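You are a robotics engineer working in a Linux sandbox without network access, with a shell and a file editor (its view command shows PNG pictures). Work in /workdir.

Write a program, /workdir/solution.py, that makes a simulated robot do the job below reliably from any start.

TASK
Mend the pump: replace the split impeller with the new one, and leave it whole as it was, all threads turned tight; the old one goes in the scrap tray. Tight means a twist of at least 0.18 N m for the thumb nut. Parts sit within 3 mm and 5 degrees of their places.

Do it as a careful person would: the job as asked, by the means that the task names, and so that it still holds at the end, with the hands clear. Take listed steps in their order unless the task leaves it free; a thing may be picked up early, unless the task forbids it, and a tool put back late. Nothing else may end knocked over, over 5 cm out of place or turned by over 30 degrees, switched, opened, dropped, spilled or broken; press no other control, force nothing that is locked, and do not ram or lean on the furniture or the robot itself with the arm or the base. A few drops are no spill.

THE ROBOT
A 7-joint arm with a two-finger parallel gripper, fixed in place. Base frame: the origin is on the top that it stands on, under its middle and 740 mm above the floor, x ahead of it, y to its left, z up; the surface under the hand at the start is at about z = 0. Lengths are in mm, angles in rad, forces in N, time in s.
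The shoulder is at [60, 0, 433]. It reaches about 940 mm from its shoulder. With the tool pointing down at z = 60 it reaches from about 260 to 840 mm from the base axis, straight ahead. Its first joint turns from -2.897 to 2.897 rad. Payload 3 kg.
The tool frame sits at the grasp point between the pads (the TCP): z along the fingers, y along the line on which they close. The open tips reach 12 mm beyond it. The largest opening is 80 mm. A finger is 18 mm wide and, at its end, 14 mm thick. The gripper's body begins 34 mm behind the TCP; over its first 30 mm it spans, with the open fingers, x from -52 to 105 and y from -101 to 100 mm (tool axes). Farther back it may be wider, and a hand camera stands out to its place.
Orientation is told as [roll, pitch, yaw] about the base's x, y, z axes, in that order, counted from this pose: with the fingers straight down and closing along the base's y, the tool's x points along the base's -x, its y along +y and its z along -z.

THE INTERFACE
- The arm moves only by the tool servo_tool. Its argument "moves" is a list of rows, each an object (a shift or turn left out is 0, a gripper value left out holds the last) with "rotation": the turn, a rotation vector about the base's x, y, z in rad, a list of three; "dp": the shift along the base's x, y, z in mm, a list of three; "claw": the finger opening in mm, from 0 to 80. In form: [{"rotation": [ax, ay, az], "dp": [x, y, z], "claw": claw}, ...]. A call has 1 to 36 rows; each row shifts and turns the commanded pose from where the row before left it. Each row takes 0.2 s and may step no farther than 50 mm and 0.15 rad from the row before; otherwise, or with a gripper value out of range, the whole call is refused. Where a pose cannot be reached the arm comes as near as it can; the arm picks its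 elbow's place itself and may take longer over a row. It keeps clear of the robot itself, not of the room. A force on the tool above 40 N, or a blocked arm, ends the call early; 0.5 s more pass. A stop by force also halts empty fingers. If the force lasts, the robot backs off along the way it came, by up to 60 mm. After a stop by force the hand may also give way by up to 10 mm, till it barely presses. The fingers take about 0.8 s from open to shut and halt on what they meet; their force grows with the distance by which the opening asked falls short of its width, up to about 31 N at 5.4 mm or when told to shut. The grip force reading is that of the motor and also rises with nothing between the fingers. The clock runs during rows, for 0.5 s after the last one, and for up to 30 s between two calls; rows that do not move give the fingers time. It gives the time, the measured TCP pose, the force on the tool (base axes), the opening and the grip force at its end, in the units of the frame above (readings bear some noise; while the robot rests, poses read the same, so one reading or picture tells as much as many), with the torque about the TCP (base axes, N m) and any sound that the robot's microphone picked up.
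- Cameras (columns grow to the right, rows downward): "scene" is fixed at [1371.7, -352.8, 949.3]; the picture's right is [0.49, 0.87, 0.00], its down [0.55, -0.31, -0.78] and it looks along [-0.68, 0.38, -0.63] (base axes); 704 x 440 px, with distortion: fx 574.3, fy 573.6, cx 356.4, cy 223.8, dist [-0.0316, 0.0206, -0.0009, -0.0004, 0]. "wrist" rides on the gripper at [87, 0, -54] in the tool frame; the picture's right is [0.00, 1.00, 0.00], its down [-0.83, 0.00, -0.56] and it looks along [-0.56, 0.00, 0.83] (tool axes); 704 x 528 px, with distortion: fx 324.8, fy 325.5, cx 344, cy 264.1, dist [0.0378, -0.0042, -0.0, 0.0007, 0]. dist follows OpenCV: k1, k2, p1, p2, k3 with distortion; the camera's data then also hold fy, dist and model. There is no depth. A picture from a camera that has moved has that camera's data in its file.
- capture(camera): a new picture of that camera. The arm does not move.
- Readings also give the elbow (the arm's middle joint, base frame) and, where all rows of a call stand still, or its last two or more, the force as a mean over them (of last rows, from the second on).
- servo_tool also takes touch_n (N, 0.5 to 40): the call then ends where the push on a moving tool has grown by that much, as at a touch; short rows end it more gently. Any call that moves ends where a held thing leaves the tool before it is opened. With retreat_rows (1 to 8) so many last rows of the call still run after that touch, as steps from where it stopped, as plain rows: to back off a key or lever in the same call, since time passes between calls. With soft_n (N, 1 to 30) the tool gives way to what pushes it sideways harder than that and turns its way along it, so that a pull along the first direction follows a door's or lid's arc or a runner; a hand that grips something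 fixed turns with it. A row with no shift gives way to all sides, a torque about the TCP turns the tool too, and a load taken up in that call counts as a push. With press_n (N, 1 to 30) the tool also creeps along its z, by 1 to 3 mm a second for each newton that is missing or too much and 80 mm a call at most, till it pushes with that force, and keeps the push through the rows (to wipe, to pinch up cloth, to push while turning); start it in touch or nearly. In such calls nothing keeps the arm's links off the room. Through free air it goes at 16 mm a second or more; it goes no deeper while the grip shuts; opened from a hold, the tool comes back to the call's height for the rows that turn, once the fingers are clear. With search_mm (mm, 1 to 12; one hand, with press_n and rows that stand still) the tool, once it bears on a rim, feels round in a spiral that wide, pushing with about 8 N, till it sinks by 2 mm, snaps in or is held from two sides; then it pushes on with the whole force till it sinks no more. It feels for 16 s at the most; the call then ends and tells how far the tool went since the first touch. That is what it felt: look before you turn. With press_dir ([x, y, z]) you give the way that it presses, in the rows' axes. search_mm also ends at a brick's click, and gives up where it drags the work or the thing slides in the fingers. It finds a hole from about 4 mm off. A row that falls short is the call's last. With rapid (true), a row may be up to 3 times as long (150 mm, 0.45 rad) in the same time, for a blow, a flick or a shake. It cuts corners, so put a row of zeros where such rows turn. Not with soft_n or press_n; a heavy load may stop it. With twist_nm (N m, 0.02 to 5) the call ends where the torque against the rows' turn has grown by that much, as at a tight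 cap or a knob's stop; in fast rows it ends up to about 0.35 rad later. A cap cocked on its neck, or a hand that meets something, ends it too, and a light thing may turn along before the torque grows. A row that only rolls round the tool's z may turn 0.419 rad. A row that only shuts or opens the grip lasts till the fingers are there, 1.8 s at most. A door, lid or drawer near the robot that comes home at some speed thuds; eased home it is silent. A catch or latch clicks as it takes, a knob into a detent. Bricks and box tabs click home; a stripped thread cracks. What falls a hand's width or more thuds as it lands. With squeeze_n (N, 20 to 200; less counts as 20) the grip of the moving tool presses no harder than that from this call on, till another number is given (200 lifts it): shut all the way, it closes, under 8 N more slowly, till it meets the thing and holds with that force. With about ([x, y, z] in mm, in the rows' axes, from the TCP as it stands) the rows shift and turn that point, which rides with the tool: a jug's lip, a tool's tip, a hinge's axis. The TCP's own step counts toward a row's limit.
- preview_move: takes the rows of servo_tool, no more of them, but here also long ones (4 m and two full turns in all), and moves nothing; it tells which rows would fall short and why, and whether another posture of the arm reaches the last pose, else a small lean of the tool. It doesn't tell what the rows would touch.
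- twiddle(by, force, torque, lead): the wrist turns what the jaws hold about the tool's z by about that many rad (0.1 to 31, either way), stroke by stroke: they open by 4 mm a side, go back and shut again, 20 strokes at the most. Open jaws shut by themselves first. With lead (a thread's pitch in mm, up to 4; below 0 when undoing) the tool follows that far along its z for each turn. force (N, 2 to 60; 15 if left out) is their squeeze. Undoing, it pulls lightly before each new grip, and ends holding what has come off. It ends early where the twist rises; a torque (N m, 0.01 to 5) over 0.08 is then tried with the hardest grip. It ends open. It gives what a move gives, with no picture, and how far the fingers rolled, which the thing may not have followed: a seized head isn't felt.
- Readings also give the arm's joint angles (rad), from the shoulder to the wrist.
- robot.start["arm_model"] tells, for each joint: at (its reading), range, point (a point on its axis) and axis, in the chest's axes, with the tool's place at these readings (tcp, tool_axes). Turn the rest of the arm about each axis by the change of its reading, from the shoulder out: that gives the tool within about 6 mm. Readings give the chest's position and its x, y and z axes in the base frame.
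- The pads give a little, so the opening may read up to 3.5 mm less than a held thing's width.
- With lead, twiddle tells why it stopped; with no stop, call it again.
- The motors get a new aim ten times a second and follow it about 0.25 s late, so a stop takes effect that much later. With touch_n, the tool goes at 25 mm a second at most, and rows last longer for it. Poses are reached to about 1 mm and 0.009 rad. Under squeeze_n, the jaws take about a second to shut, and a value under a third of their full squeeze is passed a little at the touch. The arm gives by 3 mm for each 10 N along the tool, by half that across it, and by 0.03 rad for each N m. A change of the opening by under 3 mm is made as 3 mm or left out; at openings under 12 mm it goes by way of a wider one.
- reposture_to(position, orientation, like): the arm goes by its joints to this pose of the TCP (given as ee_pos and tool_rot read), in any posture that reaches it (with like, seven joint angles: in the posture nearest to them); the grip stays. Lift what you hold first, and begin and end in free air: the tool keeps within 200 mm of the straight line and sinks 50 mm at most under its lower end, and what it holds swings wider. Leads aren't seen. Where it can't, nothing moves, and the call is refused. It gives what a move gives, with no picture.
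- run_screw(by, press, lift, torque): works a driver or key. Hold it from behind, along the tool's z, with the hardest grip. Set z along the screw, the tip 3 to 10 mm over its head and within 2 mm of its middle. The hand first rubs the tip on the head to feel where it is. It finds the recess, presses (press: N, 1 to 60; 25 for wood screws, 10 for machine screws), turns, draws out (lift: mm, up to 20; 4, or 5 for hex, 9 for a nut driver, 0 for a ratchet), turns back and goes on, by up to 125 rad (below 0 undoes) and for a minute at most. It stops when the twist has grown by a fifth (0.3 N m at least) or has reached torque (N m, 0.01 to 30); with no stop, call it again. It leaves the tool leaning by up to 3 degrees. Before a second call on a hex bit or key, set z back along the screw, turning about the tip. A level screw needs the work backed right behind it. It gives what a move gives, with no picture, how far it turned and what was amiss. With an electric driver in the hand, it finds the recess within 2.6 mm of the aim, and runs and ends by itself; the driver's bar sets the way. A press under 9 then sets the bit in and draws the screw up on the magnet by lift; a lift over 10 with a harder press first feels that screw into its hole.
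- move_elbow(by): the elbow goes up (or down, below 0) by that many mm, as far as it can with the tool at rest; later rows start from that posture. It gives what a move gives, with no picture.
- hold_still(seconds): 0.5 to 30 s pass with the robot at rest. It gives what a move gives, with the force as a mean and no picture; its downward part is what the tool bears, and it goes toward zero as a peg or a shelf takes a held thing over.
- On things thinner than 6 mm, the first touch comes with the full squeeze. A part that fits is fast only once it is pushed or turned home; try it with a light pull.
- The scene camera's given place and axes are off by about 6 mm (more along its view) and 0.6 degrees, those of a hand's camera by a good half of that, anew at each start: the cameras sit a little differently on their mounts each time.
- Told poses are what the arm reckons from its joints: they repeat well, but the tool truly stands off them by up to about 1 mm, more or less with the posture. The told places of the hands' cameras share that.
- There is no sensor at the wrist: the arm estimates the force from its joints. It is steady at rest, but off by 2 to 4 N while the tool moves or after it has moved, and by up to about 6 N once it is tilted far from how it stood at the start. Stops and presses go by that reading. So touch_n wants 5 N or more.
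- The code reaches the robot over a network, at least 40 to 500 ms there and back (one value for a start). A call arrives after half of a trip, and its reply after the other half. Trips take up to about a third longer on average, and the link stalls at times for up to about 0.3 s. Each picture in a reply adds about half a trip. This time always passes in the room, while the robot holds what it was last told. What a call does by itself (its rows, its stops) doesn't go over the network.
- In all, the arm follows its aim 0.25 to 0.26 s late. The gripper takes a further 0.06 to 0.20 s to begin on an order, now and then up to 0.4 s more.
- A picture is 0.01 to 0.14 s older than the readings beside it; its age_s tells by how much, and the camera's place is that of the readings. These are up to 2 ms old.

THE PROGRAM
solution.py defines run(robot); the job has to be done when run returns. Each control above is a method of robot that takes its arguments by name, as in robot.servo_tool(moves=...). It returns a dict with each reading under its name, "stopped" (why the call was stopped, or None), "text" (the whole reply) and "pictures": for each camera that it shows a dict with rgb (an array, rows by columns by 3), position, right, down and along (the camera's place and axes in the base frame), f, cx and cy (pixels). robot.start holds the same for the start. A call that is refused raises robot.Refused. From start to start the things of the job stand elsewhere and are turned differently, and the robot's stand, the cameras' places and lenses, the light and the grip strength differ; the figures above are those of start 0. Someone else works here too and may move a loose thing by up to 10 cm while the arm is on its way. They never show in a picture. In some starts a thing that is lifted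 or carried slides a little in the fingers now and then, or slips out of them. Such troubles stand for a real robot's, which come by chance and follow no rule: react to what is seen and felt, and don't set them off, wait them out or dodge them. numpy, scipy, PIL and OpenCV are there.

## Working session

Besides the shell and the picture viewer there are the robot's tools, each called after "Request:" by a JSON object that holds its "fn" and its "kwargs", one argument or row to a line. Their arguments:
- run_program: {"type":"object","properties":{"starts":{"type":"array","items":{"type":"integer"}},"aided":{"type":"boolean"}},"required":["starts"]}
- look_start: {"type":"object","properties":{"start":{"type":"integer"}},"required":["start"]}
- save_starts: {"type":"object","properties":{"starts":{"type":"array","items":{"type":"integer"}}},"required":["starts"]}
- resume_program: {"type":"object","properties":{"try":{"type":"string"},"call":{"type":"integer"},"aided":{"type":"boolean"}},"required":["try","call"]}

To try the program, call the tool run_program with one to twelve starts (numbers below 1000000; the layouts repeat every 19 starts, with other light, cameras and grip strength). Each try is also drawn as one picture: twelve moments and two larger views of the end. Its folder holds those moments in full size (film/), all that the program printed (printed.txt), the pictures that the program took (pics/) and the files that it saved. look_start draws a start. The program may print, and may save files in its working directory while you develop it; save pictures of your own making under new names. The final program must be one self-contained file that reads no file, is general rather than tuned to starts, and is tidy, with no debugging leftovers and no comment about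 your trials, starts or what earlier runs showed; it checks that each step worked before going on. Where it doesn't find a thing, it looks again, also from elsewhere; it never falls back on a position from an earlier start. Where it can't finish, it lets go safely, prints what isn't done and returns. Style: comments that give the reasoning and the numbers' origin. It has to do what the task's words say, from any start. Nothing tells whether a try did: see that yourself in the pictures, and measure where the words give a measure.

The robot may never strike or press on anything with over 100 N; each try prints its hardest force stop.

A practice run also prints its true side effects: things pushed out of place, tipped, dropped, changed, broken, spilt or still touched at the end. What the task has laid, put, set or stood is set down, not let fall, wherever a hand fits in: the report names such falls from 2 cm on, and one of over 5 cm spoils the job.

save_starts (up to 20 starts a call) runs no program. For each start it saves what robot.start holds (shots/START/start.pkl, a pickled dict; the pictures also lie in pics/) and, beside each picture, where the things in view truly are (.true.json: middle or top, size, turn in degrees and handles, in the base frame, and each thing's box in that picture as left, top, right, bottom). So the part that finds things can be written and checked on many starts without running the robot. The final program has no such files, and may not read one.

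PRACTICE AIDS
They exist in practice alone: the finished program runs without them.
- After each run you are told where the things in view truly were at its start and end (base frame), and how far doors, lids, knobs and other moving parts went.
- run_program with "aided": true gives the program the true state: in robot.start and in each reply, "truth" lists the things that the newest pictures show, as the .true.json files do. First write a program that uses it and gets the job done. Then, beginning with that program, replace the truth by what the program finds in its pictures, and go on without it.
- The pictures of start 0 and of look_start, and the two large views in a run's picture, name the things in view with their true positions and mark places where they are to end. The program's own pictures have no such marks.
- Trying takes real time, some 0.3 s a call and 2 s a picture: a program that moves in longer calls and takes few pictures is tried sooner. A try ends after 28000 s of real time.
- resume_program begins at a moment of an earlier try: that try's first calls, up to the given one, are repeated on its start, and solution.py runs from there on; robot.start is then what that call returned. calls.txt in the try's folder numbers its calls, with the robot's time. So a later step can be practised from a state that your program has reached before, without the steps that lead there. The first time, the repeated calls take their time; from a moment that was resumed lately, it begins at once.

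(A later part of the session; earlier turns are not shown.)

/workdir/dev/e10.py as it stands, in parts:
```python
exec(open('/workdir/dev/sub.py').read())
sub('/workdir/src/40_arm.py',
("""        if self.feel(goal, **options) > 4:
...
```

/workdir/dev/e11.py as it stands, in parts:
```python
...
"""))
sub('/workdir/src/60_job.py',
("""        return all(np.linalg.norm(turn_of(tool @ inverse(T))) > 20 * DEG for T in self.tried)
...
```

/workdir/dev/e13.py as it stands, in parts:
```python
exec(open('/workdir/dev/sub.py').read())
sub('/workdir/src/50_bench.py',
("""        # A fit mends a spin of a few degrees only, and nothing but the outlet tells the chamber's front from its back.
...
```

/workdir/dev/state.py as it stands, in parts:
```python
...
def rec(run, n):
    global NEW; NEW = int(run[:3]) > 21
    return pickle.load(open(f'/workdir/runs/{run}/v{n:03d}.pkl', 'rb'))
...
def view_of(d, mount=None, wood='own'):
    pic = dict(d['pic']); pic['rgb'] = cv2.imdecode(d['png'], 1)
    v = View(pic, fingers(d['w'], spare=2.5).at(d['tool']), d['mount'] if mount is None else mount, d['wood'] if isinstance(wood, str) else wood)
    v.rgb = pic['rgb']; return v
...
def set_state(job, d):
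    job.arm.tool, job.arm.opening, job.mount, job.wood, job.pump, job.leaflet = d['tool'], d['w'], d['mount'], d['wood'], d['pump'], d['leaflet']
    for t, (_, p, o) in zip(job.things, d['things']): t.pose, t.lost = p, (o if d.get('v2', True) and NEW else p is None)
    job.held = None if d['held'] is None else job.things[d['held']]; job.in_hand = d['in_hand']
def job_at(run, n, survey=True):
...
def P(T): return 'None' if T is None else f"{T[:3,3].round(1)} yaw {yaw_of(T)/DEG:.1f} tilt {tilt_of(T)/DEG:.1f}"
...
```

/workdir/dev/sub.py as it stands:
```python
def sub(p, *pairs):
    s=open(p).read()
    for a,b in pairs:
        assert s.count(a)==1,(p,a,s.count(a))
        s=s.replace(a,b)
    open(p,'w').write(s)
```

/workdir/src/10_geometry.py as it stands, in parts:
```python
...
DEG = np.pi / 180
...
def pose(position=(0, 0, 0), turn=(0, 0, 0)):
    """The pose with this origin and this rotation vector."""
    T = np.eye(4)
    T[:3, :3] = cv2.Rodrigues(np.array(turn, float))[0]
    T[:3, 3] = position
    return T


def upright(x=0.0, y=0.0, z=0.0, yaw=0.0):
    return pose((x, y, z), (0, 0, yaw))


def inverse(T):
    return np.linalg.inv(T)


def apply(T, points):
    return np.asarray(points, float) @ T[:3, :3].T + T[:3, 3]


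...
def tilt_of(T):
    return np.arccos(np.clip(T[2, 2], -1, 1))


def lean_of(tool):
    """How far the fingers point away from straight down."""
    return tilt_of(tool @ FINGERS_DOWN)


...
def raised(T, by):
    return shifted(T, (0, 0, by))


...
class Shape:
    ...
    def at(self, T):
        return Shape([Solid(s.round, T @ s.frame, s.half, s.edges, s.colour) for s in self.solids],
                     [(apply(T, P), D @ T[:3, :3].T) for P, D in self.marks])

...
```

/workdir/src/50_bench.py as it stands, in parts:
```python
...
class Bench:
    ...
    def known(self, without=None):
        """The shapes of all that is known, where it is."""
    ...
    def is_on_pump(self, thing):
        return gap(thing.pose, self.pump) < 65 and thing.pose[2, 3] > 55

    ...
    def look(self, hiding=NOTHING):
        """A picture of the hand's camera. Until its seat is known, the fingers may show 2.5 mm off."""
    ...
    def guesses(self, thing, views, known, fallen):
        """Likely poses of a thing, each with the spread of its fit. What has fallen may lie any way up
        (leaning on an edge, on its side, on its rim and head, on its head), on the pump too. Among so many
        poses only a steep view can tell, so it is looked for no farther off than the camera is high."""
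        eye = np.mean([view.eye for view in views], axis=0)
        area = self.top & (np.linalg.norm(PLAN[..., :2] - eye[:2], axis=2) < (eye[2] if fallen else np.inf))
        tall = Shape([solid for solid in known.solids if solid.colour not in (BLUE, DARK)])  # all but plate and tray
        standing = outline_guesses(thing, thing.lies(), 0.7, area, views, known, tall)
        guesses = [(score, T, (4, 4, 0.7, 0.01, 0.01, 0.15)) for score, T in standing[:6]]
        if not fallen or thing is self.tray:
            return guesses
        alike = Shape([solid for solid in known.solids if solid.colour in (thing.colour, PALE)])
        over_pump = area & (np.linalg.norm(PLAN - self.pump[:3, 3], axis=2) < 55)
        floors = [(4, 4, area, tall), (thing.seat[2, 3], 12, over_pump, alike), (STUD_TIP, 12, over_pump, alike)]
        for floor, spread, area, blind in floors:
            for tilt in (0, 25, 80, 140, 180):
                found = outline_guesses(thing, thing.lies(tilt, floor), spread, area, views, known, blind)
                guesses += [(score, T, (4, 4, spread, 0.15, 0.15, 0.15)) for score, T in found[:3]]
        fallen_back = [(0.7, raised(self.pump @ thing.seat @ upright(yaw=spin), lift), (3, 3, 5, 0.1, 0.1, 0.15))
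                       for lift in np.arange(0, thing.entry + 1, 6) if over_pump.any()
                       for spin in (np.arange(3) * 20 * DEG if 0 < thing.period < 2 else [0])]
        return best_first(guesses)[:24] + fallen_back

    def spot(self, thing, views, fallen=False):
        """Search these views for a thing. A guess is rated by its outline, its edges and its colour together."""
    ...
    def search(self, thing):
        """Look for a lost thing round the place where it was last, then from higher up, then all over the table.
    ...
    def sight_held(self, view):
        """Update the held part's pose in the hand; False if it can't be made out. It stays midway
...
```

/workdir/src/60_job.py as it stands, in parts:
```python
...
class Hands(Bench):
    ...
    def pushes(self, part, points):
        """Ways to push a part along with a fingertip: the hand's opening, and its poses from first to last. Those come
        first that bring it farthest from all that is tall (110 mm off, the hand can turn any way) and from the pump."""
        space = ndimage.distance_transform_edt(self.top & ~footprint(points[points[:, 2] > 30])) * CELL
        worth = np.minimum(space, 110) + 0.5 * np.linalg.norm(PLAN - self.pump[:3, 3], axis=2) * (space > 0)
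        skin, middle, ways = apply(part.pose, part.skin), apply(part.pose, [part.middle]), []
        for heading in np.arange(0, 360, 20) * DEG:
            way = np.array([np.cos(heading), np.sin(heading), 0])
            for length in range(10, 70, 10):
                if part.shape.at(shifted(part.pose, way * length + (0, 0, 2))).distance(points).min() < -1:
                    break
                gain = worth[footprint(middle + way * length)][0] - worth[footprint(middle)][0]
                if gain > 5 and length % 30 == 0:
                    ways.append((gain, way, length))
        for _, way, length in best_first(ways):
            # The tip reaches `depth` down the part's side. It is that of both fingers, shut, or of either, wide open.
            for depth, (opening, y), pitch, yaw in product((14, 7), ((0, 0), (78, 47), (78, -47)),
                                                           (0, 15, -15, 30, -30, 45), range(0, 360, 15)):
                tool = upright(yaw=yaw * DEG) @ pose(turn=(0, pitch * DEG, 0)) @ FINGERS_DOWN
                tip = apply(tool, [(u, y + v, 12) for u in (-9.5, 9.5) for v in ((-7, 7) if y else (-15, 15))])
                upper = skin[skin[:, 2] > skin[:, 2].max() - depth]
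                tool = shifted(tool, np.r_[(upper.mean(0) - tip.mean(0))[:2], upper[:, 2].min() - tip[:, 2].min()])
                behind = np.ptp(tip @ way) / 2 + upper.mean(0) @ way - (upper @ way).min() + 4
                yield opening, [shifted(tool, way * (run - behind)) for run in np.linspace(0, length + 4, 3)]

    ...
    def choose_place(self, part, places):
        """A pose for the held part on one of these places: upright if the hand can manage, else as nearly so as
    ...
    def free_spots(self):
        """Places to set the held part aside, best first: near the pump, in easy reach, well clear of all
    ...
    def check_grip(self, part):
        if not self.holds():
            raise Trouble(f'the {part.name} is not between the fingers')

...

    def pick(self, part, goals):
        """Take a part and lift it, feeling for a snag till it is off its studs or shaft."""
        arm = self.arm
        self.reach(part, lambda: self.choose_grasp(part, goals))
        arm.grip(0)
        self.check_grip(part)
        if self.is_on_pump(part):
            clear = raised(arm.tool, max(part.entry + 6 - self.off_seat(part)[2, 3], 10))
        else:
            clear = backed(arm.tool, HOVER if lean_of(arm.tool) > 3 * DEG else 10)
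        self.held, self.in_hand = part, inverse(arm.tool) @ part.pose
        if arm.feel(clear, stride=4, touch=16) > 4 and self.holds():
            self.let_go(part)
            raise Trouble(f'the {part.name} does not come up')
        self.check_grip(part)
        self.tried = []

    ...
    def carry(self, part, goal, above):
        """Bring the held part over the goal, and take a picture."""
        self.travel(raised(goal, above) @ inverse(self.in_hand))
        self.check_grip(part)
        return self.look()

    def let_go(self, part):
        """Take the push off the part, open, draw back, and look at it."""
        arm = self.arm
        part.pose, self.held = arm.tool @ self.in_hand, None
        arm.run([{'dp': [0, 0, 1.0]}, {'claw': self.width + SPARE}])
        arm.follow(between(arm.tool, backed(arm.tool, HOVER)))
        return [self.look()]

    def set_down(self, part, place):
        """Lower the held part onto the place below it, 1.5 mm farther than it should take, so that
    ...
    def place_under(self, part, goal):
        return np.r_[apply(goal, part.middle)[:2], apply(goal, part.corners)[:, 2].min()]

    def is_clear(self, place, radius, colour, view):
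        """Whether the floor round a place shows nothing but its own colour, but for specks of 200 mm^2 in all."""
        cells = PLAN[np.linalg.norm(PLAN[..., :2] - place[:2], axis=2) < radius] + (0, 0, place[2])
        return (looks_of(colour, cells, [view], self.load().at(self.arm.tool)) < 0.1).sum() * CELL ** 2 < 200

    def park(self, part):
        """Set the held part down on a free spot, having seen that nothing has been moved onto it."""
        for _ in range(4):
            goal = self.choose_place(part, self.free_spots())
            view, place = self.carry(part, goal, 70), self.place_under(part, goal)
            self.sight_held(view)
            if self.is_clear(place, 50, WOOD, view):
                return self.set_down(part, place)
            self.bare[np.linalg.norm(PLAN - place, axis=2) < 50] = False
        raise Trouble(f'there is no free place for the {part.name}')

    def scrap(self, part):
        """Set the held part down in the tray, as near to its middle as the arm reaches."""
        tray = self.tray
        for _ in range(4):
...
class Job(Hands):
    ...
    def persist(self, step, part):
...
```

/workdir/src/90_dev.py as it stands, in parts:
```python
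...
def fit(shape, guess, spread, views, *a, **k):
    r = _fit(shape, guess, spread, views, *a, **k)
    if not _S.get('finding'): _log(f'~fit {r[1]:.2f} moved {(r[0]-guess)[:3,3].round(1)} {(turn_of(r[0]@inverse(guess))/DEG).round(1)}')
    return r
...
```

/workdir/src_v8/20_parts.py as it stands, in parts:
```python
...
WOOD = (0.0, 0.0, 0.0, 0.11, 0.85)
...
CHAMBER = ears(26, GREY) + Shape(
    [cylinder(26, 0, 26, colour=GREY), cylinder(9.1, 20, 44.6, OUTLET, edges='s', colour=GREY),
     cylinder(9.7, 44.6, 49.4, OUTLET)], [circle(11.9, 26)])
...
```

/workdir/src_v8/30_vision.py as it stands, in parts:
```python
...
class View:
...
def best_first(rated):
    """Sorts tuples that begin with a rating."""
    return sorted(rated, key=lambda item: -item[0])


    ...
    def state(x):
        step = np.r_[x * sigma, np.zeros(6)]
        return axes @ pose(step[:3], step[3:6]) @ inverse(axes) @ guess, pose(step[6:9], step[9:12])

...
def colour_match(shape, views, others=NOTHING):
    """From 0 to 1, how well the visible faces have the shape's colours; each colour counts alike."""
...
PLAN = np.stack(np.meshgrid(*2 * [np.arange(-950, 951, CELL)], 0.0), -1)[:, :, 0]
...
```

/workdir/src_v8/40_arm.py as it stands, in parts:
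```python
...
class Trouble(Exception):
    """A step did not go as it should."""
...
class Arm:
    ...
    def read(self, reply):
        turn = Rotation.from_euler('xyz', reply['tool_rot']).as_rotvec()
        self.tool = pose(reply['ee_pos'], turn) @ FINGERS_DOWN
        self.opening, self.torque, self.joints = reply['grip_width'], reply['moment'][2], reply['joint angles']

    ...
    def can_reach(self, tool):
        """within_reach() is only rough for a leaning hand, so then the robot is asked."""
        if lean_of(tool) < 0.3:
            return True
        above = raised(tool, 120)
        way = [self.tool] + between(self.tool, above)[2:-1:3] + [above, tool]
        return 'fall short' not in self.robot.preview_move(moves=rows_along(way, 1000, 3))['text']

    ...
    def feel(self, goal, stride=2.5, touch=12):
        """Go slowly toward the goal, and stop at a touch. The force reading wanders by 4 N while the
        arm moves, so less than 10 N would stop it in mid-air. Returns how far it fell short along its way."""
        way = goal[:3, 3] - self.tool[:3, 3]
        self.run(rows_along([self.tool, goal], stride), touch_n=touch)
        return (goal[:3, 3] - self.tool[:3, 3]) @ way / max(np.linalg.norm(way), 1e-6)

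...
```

View /workdir/runs/047_start246/film.png

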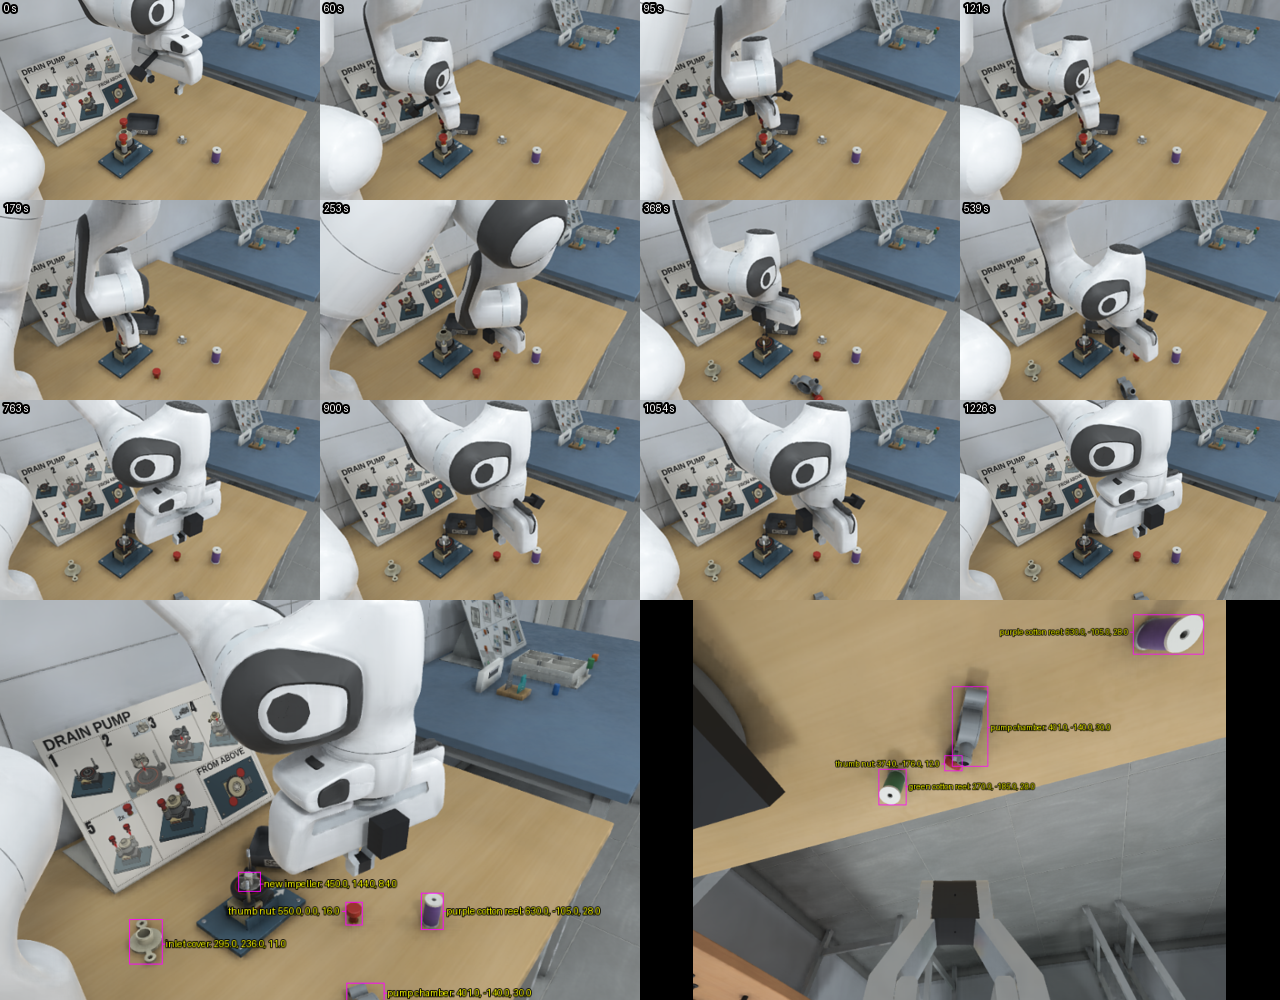

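```bash
cd /workdir && cat > dev/e14.py <<'EOF'
exec(open('/workdir/dev/sub.py').read())
sub('/workdir/src/40_arm.py',
("""        if lean_of(tool) < 0.3:
""", """        if lean_of(tool) < 7 * DEG:
"""))
sub('/workdir/src/60_job.py',
("""        first that bring it farthest from all that is tall (110 mm off, the hand can turn any way) and from the pump.\"\"\"
""", """        first that bring it farthest from all that is tall (110 mm off, the hand can turn any way) and from the pump.
        But a chamber that stands on its edge is first of all pushed over, onto its foot.\"\"\"
"""),
("""        for heading in np.arange(0, 360, 20) * DEG:
            way = np.array""", """        if part is self.chamber and abs(tilt_of(part.pose) - 90 * DEG) < 8 * DEG:
            ways.append((np.inf, part.pose[:3, 2] * (-1, -1, 0), 30))
        for heading in np.arange(0, 360, 20) * DEG:
            way = np.array"""),
("""    def pick(self, part, goals):
""", """    def loosen_cover(self):
        \"\"\"The chamber may cling to the cover and come up with it. So the cover is lifted by 12 mm first, which
        leaves both on the studs. If the chamber is seen to follow, they are set back and let go: that parts them.\"\"\"
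        arm, down = self.arm, self.arm.tool
        lift = 12 - arm.feel(raised(down, 12), stride=4, touch=16)
        self.check_grip(self.cover)
        views, others = [self.look()], self.known(self.chamber)
        stays, follows = (fit(CHAMBER, raised(self.chamber.pose, up), (0.7, 0.7, 0.7, 0.003, 0.003, 0.01),
                              views, others, (4, 3, 2, 1.5))[1] for up in (0, lift))
        if follows > stays + 0.1:  # the right one finds 0.7 to 0.9 of the edges, the wrong one under 0.5
            arm.feel(down)
            self.let_go(self.cover)
            raise Trouble('the chamber clings to the cover')

    def pick(self, part, goals):
"""),
("""        self.held, self.in_hand = part, inverse(arm.tool) @ part.pose
        if arm.feel(clear""", """        self.held, self.in_hand = part, inverse(arm.tool) @ part.pose
        if part is self.cover and self.is_on_pump(part):
            self.loosen_cover()
        if arm.feel(clear"""),
("""        \"\"\"Set the held part down on a free spot, having seen that nothing has been moved onto it.\"\"\"
        for _ in range(4):
            goal = self.choose_place(part, self.free_spots())
            view, place = self.carry(part, goal, 70), self.place_under(part, goal)
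            self.sight_held(view)
            if self.is_clear(place, 50, WOOD, view):
                return self.set_down(part, place)
            self.bare[np.linalg.norm(PLAN - place, axis=2) < 50] = False
""", """        \"\"\"Set the held part down on a free spot, having seen that nothing has been
        moved onto it. A spot at which anything goes wrong is not tried again.\"\"\"
        for _ in range(4):
            goal = self.choose_place(part, self.free_spots())
            place, bare = self.place_under(part, goal), self.bare
            self.bare = bare & (np.linalg.norm(PLAN - place, axis=2) > 50)
            view = self.carry(part, goal, 70)
            self.sight_held(view)
            if self.is_clear(place, 50, WOOD, view):
                self.set_down(part, place)
                self.bare = bare
                return
"""))
EOF
python3 dev/e14.py; awk 'length>120 {print FILENAME": "FNR}' src/[1-8]*.py
cat > dev/x2.txt <<'EOF'
def mend(job=job):
    for part in (job.cover, job.chamber): job.persist(job.take_off, part)
mend()
EOF
python3 dev/mkresume.py 047_start238 18 "job.width = 26.5
job.held, job.in_hand = job.cover, inverse(arm.tool) @ job.cover.pose
try: job.loosen_cover(); print('no cling')
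except Trouble as e: print(e); job.back_off(job.cover)
$(cat dev/x2.txt)
job.leave()"
```

```text
LOOK 18 (call 107) 869777
```

Request:
{"fn": "resume_program", "kwargs": {
  "try": "047_start238",
  "call": 109,
  "aided": true
}}

```text
start 238: the program ran to its end; ended at 382 s after 51 calls; force stops 0; side effects: none; picture: runs/051_start238/film.png
truly, at the start (base frame, mm): new impeller middle [513.0, 268.0, 11.0], turned -40.0 degrees; pump chamber middle [507.0, 145.0, 83.0], turned 0.0 degrees; inlet cover middle [500.0, 145.0, 106.0], turned 0.0 degrees; thumb nut middle [528.0, 173.0, 118.0], turned 0.0 degrees; thumb nut middle [472.0, 117.0, 118.0], turned 0.0 degrees; scrap tray top [770.0, 21.0, 4.0], turned 162.0 degrees; green cotton reel middle [320.0, -185.0, 28.0], turned -3.0 degrees; purple cotton reel middle [680.0, -105.0, 28.0], turned -1.0 degrees
truly, at the end (base frame, mm): new impeller middle [513.0, 268.0, 11.0], turned -40.0 degrees; pump chamber middle [612.0, 8.0, 13.0], turned -20.0 degrees; inlet cover middle [336.0, 185.0, 11.0], turned 20.0 degrees; thumb nut middle [501.0, 5.0, 16.0], turned -155.0 degrees; thumb nut middle [405.0, 5.0, 16.0], turned -175.0 degrees; split impeller middle [500.0, 145.0, 84.0], turned 0.0 degrees; scrap tray top [770.0, 21.0, 4.0], turned 162.0 degrees; purple cotton reel middle [680.0, -105.0, 28.0], turned -1.0 degrees; scrap tray middle [770.0, 21.0, 15.0], turned 162.0 degrees; green cotton reel middle [320.0, -185.0, 28.0], turned -3.0 degrees
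the chamber clings to the cover
```

```bash
cd /workdir && grep -n "LOOK.*call 178)" runs/047_start246/log.txt | cut -c1-100; grep -n "LOOK.*call 21[0-5])" runs/047_start237/log.txt | cut -c1-100; N=$(grep "LOOK.*call 178)" runs/047_start246/log.txt | sed 's/.*LOOK \([0-9]*\).*/\1/'); python3 dev/mkresume.py 047_start246 $N "job.new.pose = job.pump @ job.new.seat @ upright(yaw=60*DEG)
try:
    for part in [job.chamber, job.cover] + job.nuts: job.persist(job.put_on, part)
    job.inspect(); print('mended')
finally: job.leave()"
```

```text
482:      LOOK 34 (call 178) T: new impeller [450.0, 144.0] z [73.0, 95.0] yaw 63.0 tilt 0
440:      LOOK 42 (call 215) T: inlet cover [451.0, 195.0] z [96.0, 117.0] yaw 0.0 tilt 0
LOOK 34 (call 178) 825706
```

Request:
{"fn": "resume_program", "kwargs": {
  "try": "047_start246",
  "call": 178,
  "aided": true
}}

```text
start 246: the program ran to its end; ended at 1985 s after 555 calls; force stops 0; side effects: none; picture: runs/052_start246/film.png
truly, at the start (base frame, mm): new impeller middle [642.0, 43.0, 11.0], turned 16.0 degrees; pump chamber middle [457.0, 145.0, 83.0], turned 0.0 degrees; inlet cover middle [450.0, 145.0, 106.0], turned 0.0 degrees; thumb nut middle [478.0, 173.0, 118.0], turned 0.0 degrees; thumb nut middle [422.0, 117.0, 118.0], turned 0.0 degrees; split impeller middle [450.0, 145.0, 84.0], turned 0.0 degrees; scrap tray top [610.0, 216.0, 4.0], turned -57.0 degrees; purple cotton reel middle [630.0, -105.0, 28.0], turned -1.0 degrees; scrap tray middle [610.0, 216.0, 15.0], turned -57.0 degrees
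truly, at the end (base frame, mm): new impeller middle [450.0, 144.0, 84.0], turned 63.0 degrees; pump chamber middle [457.0, 144.0, 83.0], turned 0.0 degrees; inlet cover middle [450.0, 144.0, 106.0], turned 0.0 degrees; thumb nut middle [478.0, 173.0, 118.0], turned -126.0 degrees; thumb nut middle [422.0, 117.0, 118.0], turned -99.0 degrees; split impeller middle [612.0, 218.0, 15.0], turned 0.0 degrees; scrap tray top [610.0, 216.0, 4.0], turned -57.0 degrees; scrap tray middle [610.0, 216.0, 15.0], turned -57.0 degrees; pump leaflet middle [536.0, 468.0, 133.0], turned 0.0 degrees; purple cotton reel middle [630.0, -105.0, 28.0], turned -1.0 degrees
Trying again, because the arm did not get where it was sent (stopped in row 5: the held thing left the tool; the commanded pose is now the measured one).
Trying again, because the arm did not get where it was sent (stopped in row 5: the held thing left the tool; the commanded pose is now the measured one).
A thumb nut is tight, at 0.21 N m.
A thumb nut is tight, at 0.35 N m.
mended
```

```bash
cd /workdir; grep -v "~fit" runs/052_start246/log.txt | grep "SPOT\|nudge\|TROUBLE\|choose_grasp\|put_on\|park(\|cpu" | cut -c1-170 | head -90
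```

```text
put_on(pump chamber) call 0 t 0
      choose_grasp(pump chamber) -> None
      nudge(pump chamber) call 0 t 0
          SPOT pump chamber views 4 fallen True -> False  cpu 19.6 | T [417.0, -50.0, 31.0] yaw -111.0 tilt 90
          SPOT pump chamber views 4 fallen True -> True [407.4 -40.4  26.7] yaw -110.8 tilt 89.8 cpu 36.8 | T [417.0, -50.0, 31.0] yaw -111.0 tilt 90
          SPOT pump chamber views 4 fallen True -> False  cpu 20.7 | T [417.0, -50.0, 31.0] yaw -111.0 tilt 90
          SPOT pump chamber views 4 fallen True -> True [407.4 -41.5  26.4] yaw -109.3 tilt 90.5 cpu 31.6 | T [417.0, -50.0, 31.0] yaw -111.0 tilt 90
          SPOT pump chamber views 4 fallen True -> False  cpu 15.6 | T [417.0, -50.0, 31.0] yaw -111.0 tilt 90
          SPOT pump chamber views 4 fallen True -> True [407.8 -41.8  26. ] yaw -110.9 tilt 89.8 cpu 39.1 | T [417.0, -50.0, 31.0] yaw -111.0 tilt 90
          SPOT pump chamber views 4 fallen True -> False  cpu 18.8 | T [417.0, -50.0, 31.0] yaw -111.0 tilt 90
          SPOT pump chamber views 4 fallen True -> True [407.2 -39.   26.4] yaw -110.9 tilt 89.4 cpu 38.8 | T [417.0, -50.0, 31.0] yaw -111.0 tilt 90
          SPOT pump chamber views 4 fallen True -> False  cpu 17.0 | T [417.0, -50.0, 31.0] yaw -111.0 tilt 90
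          SPOT pump chamber views 4 fallen True -> True [408.2 -42.1  26.9] yaw -109.8 tilt 90.7 cpu 17.7 | T [417.0, -50.0, 31.0] yaw -111.0 tilt 90
          SPOT pump chamber views 4 fallen True -> False  cpu 16.9 | T [417.0, -50.0, 31.0] yaw -111.0 tilt 90
          SPOT pump chamber views 4 fallen True -> True [409.5 -40.4  26.6] yaw -111.3 tilt 90.2 cpu 26.0 | T [417.0, -50.0, 31.0] yaw -111.0 tilt 90
          SPOT pump chamber views 4 fallen True -> False  cpu 16.3 | T [417.0, -50.0, 31.0] yaw -111.0 tilt 90
          SPOT pump chamber views 4 fallen True -> False  cpu 17.3 | T [417.0, -50.0, 31.0] yaw -111.0 tilt 90
          SPOT pump chamber views 4 fallen True -> False  cpu 13.9 | T [417.0, -50.0, 31.0] yaw -111.0 tilt 90
          SPOT pump chamber views 4 fallen True -> True [408.9 -41.2  25.9] yaw -111.8 tilt 88.7 cpu 25.1 | T [417.0, -50.0, 31.0] yaw -111.0 tilt 90
          SPOT pump chamber views 4 fallen True -> False  cpu 17.4 | T [417.0, -50.0, 31.0] yaw -111.0 tilt 90
          SPOT pump chamber views 4 fallen True -> False  cpu 19.8 | T [417.0, -50.0, 31.0] yaw -111.0 tilt 90
          SPOT pump chamber views 4 fallen True -> True [407.7 -41.9  26. ] yaw -110.8 tilt 90.1 cpu 30.8 | T [417.0, -50.0, 31.0] yaw -111.0 tilt 90
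      choose_grasp(pump chamber) -> None
      nudge(pump chamber) call 162 t 1243.1
          SPOT pump chamber views 4 fallen True -> True [392.6 -43.1  26. ] yaw -131.9 tilt 89.9 cpu 18.4 | T [397.0, -56.0, 28.0] yaw -132.0 tilt 90
          SPOT thumb nut views 4 fallen False -> False  cpu 0.2 | T [402.0, -90.0, 13.0] yaw 152.0 tilt 90 | T [550.0, 0.0, 16.0] yaw -121.0 tilt 0
          SPOT thumb nut views 4 fallen True -> True [411.1 -75.7  12.4] yaw 159.3 tilt 88.7 cpu 3.6 | T [402.0, -90.0, 13.0] yaw 152.0 tilt 90 | T [550.0, 0.0, 16.0] yaw
      choose_grasp(pump chamber) -> [-29.8 -34.   22.5] yaw 75.0 tilt 100.0 w 18
  park(pump chamber) call 185 t 1354.8
      !! TROUBLE the arm did not get where it was sent (stopped in row 5: the held thing left the tool; the commanded pose is now the measured one)
  SPOT pump chamber views 4 fallen True -> True [105.4 418.4   0.2] yaw -94.4 tilt 0.0 cpu 20.6 | T [105.0, 411.0, 13.0] yaw -95.0 tilt 0
put_on(pump chamber) call 199 t 1396.8
      choose_grasp(pump chamber) -> [ 0.  0. 22.] yaw 20.0 tilt 180.0 w 52
put_on(inlet cover) call 218 t 1452.7
      choose_grasp(inlet cover) -> [ 0.  0. 20.] yaw 15.0 tilt 180.0 w 26.5
put_on(thumb nut) call 240 t 1488.4
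      choose_grasp(thumb nut) -> [-5.8 -1.6 27. ] yaw 15.0 tilt 90.0 w 26
  park(thumb nut) call 249 t 1507.1
        SPOT thumb nut views 4 fallen True -> True [-100.3  419.2    8.4] yaw 82.9 tilt 77.2 cpu 3.6 | T [-85.0, 423.0, 12.0] yaw -51.0 tilt 79 | T [550.0, 0.0, 16.0] yaw
      choose_grasp(thumb nut) -> [-2.7  1.3 37.8] yaw 155.0 tilt 150.0 w 26
  park(thumb nut) call 289 t 1583.2
      choose_grasp(thumb nut) -> [ 0.   0.  29.5] yaw 150.0 tilt 180.0 w 26
        !! TROUBLE the arm did not get where it was sent (stopped in row 5: the held thing left the tool; the commanded pose is now the measured one)
  SPOT thumb nut views 4 fallen True -> True [ 429.3 -116.     0. ] yaw -149.7 tilt 0.0 cpu 4.6 | T [428.0, -116.0, 16.0] yaw -141.0 tilt 0 | T [550.0, 0.0, 16.0] yaw -12
put_on(thumb nut) call 322 t 1648.5
      choose_grasp(thumb nut) -> [ 0.   0.  30.3] yaw 70.0 tilt 175.0 w 26
  park(thumb nut) call 333 t 1676.3
      choose_grasp(thumb nut) -> [ 0.   0.  29.5] yaw 60.0 tilt 180.0 w 26
put_on(thumb nut) call 444 t 1826.2
      choose_grasp(thumb nut) -> [ 0.   0.  29.5] yaw 30.0 tilt 180.0 w 26
cpu 808.089958201
```

```bash
cd /workdir && cat > dev/e15.py <<'EOF'
exec(open('/workdir/dev/sub.py').read())
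sub('/workdir/src/60_job.py',
("""from the pump.
        But a chamber that stands on its edge is first of all pushed over, onto its foot.\"\"\"
""", """from the pump.\"\"\"
"""),
("""        if part is self.chamber and abs(tilt_of(part.pose) - 90 * DEG) < 8 * DEG:
            ways.append((np.inf, part.pose[:3, 2] * (-1, -1, 0), 30))
""", ""))
sub('/workdir/src/50_bench.py',
("""        return best_first(guesses)[:24] + fallen_back
""", """        last_seen = [(0.5, thing.pose, (4, 4, 1, 0.05, 0.05, 0.1))] if thing.pose[2, 3] < 55 else []
        return best_first(guesses)[:24] + fallen_back + last_seen
"""))
EOF
python3 dev/e15.py
cat > dev/t246.py <<'EOF'
exec(open('/workdir/dev/state.py').read())
import re
half=int(sys.argv[1])
job=job_at('047_start246',34)
if half==0:
    run='052_start246'; last=0; k=0
    for l in open(f'/workdir/runs/{run}/log.txt'):
        m=re.search(r'LOOK (\d+)',l)
        if m: last=int(m[1])
        if 'SPOT pump chamber' in l and 'False  cpu' in l and k<4:
            k+=1; set_state(job,rec(run,last)); p0=job.chamber.pose
            ok=job.spot(job.chamber,[view_of(rec(run,j)) for j in range(last-3,last+1)],True)
            print(last,round(job.arm.tool[2,3]),'from',P(p0),'->',ok,P(job.chamber.pose),flush=True)
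else:
  # a thing that is no longer where it was last seen must not be found there
  for run,n,name in (('047_start238',31,'pump chamber'),('046_start228',18,'thumb nut'),('047_start246',29,'thumb nut'),('046_start228',18,'new impeller'),('046_start228',18,'inlet cover')):
    job=job_at(run,n); views=[view_of(rec(run,j)) for j in range(n-3,n+1)]
    thing=[t for t in job.things if t.name==name][0]; job.held=None; known=job.known(thing); rng=np.random.default_rng(0); ms=[]
    for _ in range(25):
        T=upright(*(job.arm.tool[:2,3]+rng.uniform(-130,130,2)),0,rng.uniform(0,6))
        T,found,_=fit(thing.shape,T,(4,4,1,.05,.05,.1),views,known,(8,6,4,3,2,1.5),pose(apply(T,thing.middle)))
        ms.append(found**2*np.sqrt(.5*colour_match(thing.shape.at(T),views,known)))
    print(run,name,np.sort(ms)[-3:].round(3),flush=True)
EOF
(timeout 400 python3 dev/t246.py 0 > dev/o0.txt 2>&1 & timeout 400 python3 dev/t246.py 1 > dev/o1.txt 2>&1; wait); cat dev/o0.txt dev/o1.txt | cut -c1-210
```

```text
4 180 from [418.2 -50.5  26. ] yaw -79.3 tilt 89.9 -> False [418.2 -50.5  26. ] yaw -79.3 tilt 89.9
12 180 from [407.4 -40.4  26.7] yaw -110.8 tilt 89.8 -> True [407.3 -41.1  25.9] yaw -110.9 tilt 89.8
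20 180 from [407.4 -41.5  26.4] yaw -109.3 tilt 90.5 -> True [407.2 -40.9  25.9] yaw -110.9 tilt 89.8
28 180 from [407.8 -41.8  26. ] yaw -110.9 tilt 89.8 -> True [407.3 -40.9  25.9] yaw -111.0 tilt 89.7
047_start238 pump chamber [0.   0.01 0.01]
046_start228 thumb nut [0.   0.   0.03]
047_start246 thumb nut [0. 0. 0.]
046_start228 new impeller [0.01 0.03 0.05]
046_start228 inlet cover [0.   0.   0.01]
```

```bash
cd /workdir && cat > dev/e16.py <<'EOF'
exec(open('/workdir/dev/sub.py').read())
sub('/workdir/src/50_bench.py',
("""        fallen_back = [(0.7,""", """        # Outlines may miss a part that has fallen back onto the pump, or that was just seen on the table from afar.
        fallen_back = [(0.7,"""))
EOF
python3 dev/e16.py; awk 'length>120 {print FILENAME": "FNR}' src/[1-8]*.py; ./build.sh final && cp solution.py final_v9.py && cp -r src src_v9 && python3 -m pyflakes solution.py 2>/dev/null; diff final_v7.py solution.py
```

```text
1808 solution.py
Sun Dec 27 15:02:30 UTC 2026
90a91,94
> def angle_between(A, B):
>     return np.linalg.norm(turn_of(A @ inverse(B)))
> 
> 
759c763
<         if lean_of(tool) < 0.3:
---
>         if lean_of(tool) < 7 * DEG:
805,808c809,814
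<         if self.feel(goal, **options) > 4:
<             self.run([STILL] * 5, press_n=8, search_mm=3)
<             self.run([{'dp': [0, 0, 2.4]}])  # what the arm has given under that push
<         return self.tool[2, 3] < goal[2, 3] + 4
---
>         if self.feel(goal, **options) < 4:
>             return True
>         self.run([STILL] * 5, press_n=8, search_mm=3)
>         is_down = self.tool[2, 3] < goal[2, 3] + 4
>         self.run([{'dp': [0, 0, 2.4]}])  # what the arm has given under that push
>         return is_down
1108a1115
>         # Outlines may miss a part that has fallen back onto the pump, or that was just seen on the table from afar.
1112c1119,1120
<         return best_first(guesses)[:24] + fallen_back
---
>         last_seen = [(0.5, thing.pose, (4, 4, 1, 0.05, 0.05, 0.1))] if thing.pose[2, 3] < 55 else []
>         return best_first(guesses)[:24] + fallen_back + last_seen
1133,1134c1141
<         merit, _, best = max(finds, key=lambda find: find[0], default=(0, 0, None))
<         self.hunch = best
---
>         merit, score, self.hunch = max(finds, key=lambda find: find[0], default=(0, 0, None))
1136a1144,1148
>         # A fit mends a spin of a few degrees only, and nothing but the outlet tells the chamber's front from its back.
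>         finds += rated((score, self.hunch @ upright(yaw=(spin + half) * DEG), (2, 2, 0.7, 0.01, 0.01, 0.1))
>                        for spin in (-8, -4, 0, 4, 8) if thing.period
>                        for half in ((0, 180) if thing is self.chamber else (0,)))
>         _, _, best = best_first(finds)[0]
1202c1214,1215
<         guesses = [shifted(thing.pose, (x, y, 0)) for x, y in ((0, 0), (4, 0), (-4, 0), (0, 4), (0, -4))]
---
>         guesses = ([shifted(thing.pose, (x, y, 0)) for x, y in ((0, 0), (4, 0), (-4, 0), (0, 4), (0, -4))]
>                    + [thing.pose @ upright(yaw=spin * DEG) for spin in (7, -7, 14, -14) if thing.period])
1262c1275
<         return all(np.linalg.norm(turn_of(tool @ inverse(T))) > 20 * DEG for T in self.tried)
---
>         return all(angle_between(tool, T) > 20 * DEG for T in self.tried)
1410a1424,1426
>         def has_moved(by):
>             return gap(before, part.pose) > by or angle_between(before, part.pose) > 12 * DEG
> 
1422c1438
<             if gap(before, part.pose) > 6:
---
>             if has_moved(6):
1428c1444
<             if short > 3 or not self.sight(part, [self.look()]) or gap(before, part.pose) > 4:
---
>             if short > 3 or not self.sight(part, [self.look()]) or has_moved(4):
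1432a1449,1462
>     def loosen_cover(self):
>         """The chamber may cling to the cover and come up with it. So the cover is lifted by 12 mm first, which
>         leaves both on the studs. If the chamber is seen to follow, they are set back and let go: that parts them."""
>         arm, down = self.arm, self.arm.tool
>         lift = 12 - arm.feel(raised(down, 12), stride=4, touch=16)
>         self.check_grip(self.cover)
>         views, others = [self.look()], self.known(self.chamber)
>         stays, follows = (fit(CHAMBER, raised(self.chamber.pose, up), (0.7, 0.7, 0.7, 0.003, 0.003, 0.01),
>                               views, others, (4, 3, 2, 1.5))[1] for up in (0, lift))
>         if follows > stays + 0.1:  # the right one finds 0.7 to 0.9 of the edges, the wrong one under 0.5
>             arm.feel(down)
>             self.let_go(self.cover)
>             raise Trouble('the chamber clings to the cover')
> 
1443a1474,1475
>         if part is self.cover and self.is_on_pump(part):
>             self.loosen_cover()
1488c1520,1521
<         """Set the held part down on a free spot, having seen that nothing has been moved onto it."""
---
>         """Set the held part down on a free spot, having seen that nothing has been
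>         moved onto it. A spot at which anything goes wrong is not tried again."""
1491c1524,1526
<             view, place = self.carry(part, goal, 70), self.place_under(part, goal)
---
>             place, bare = self.place_under(part, goal), self.bare
>             self.bare = bare & (np.linalg.norm(PLAN - place, axis=2) > 50)
>             view = self.carry(part, goal, 70)
1494,1495c1529,1531
<                 return self.set_down(part, place)
<             self.bare[np.linalg.norm(PLAN - place, axis=2) < 50] = False
---
>                 self.set_down(part, place)
>                 self.bare = bare
>                 return
1536c1572
<             far = gap(goal, arm.tool) > 1.5 or np.linalg.norm(turn_of(goal @ inverse(arm.tool))) > 0.025
---
>             far = gap(goal, arm.tool) > 1.5 or angle_between(goal, arm.tool) > 0.025
1655a1692
>         print(f'A thumb nut is tight, at {np.mean(torques[-8:]):.2f} N m.')
1730a1768
>                 print(f'Trying again, because {trouble}.')
```

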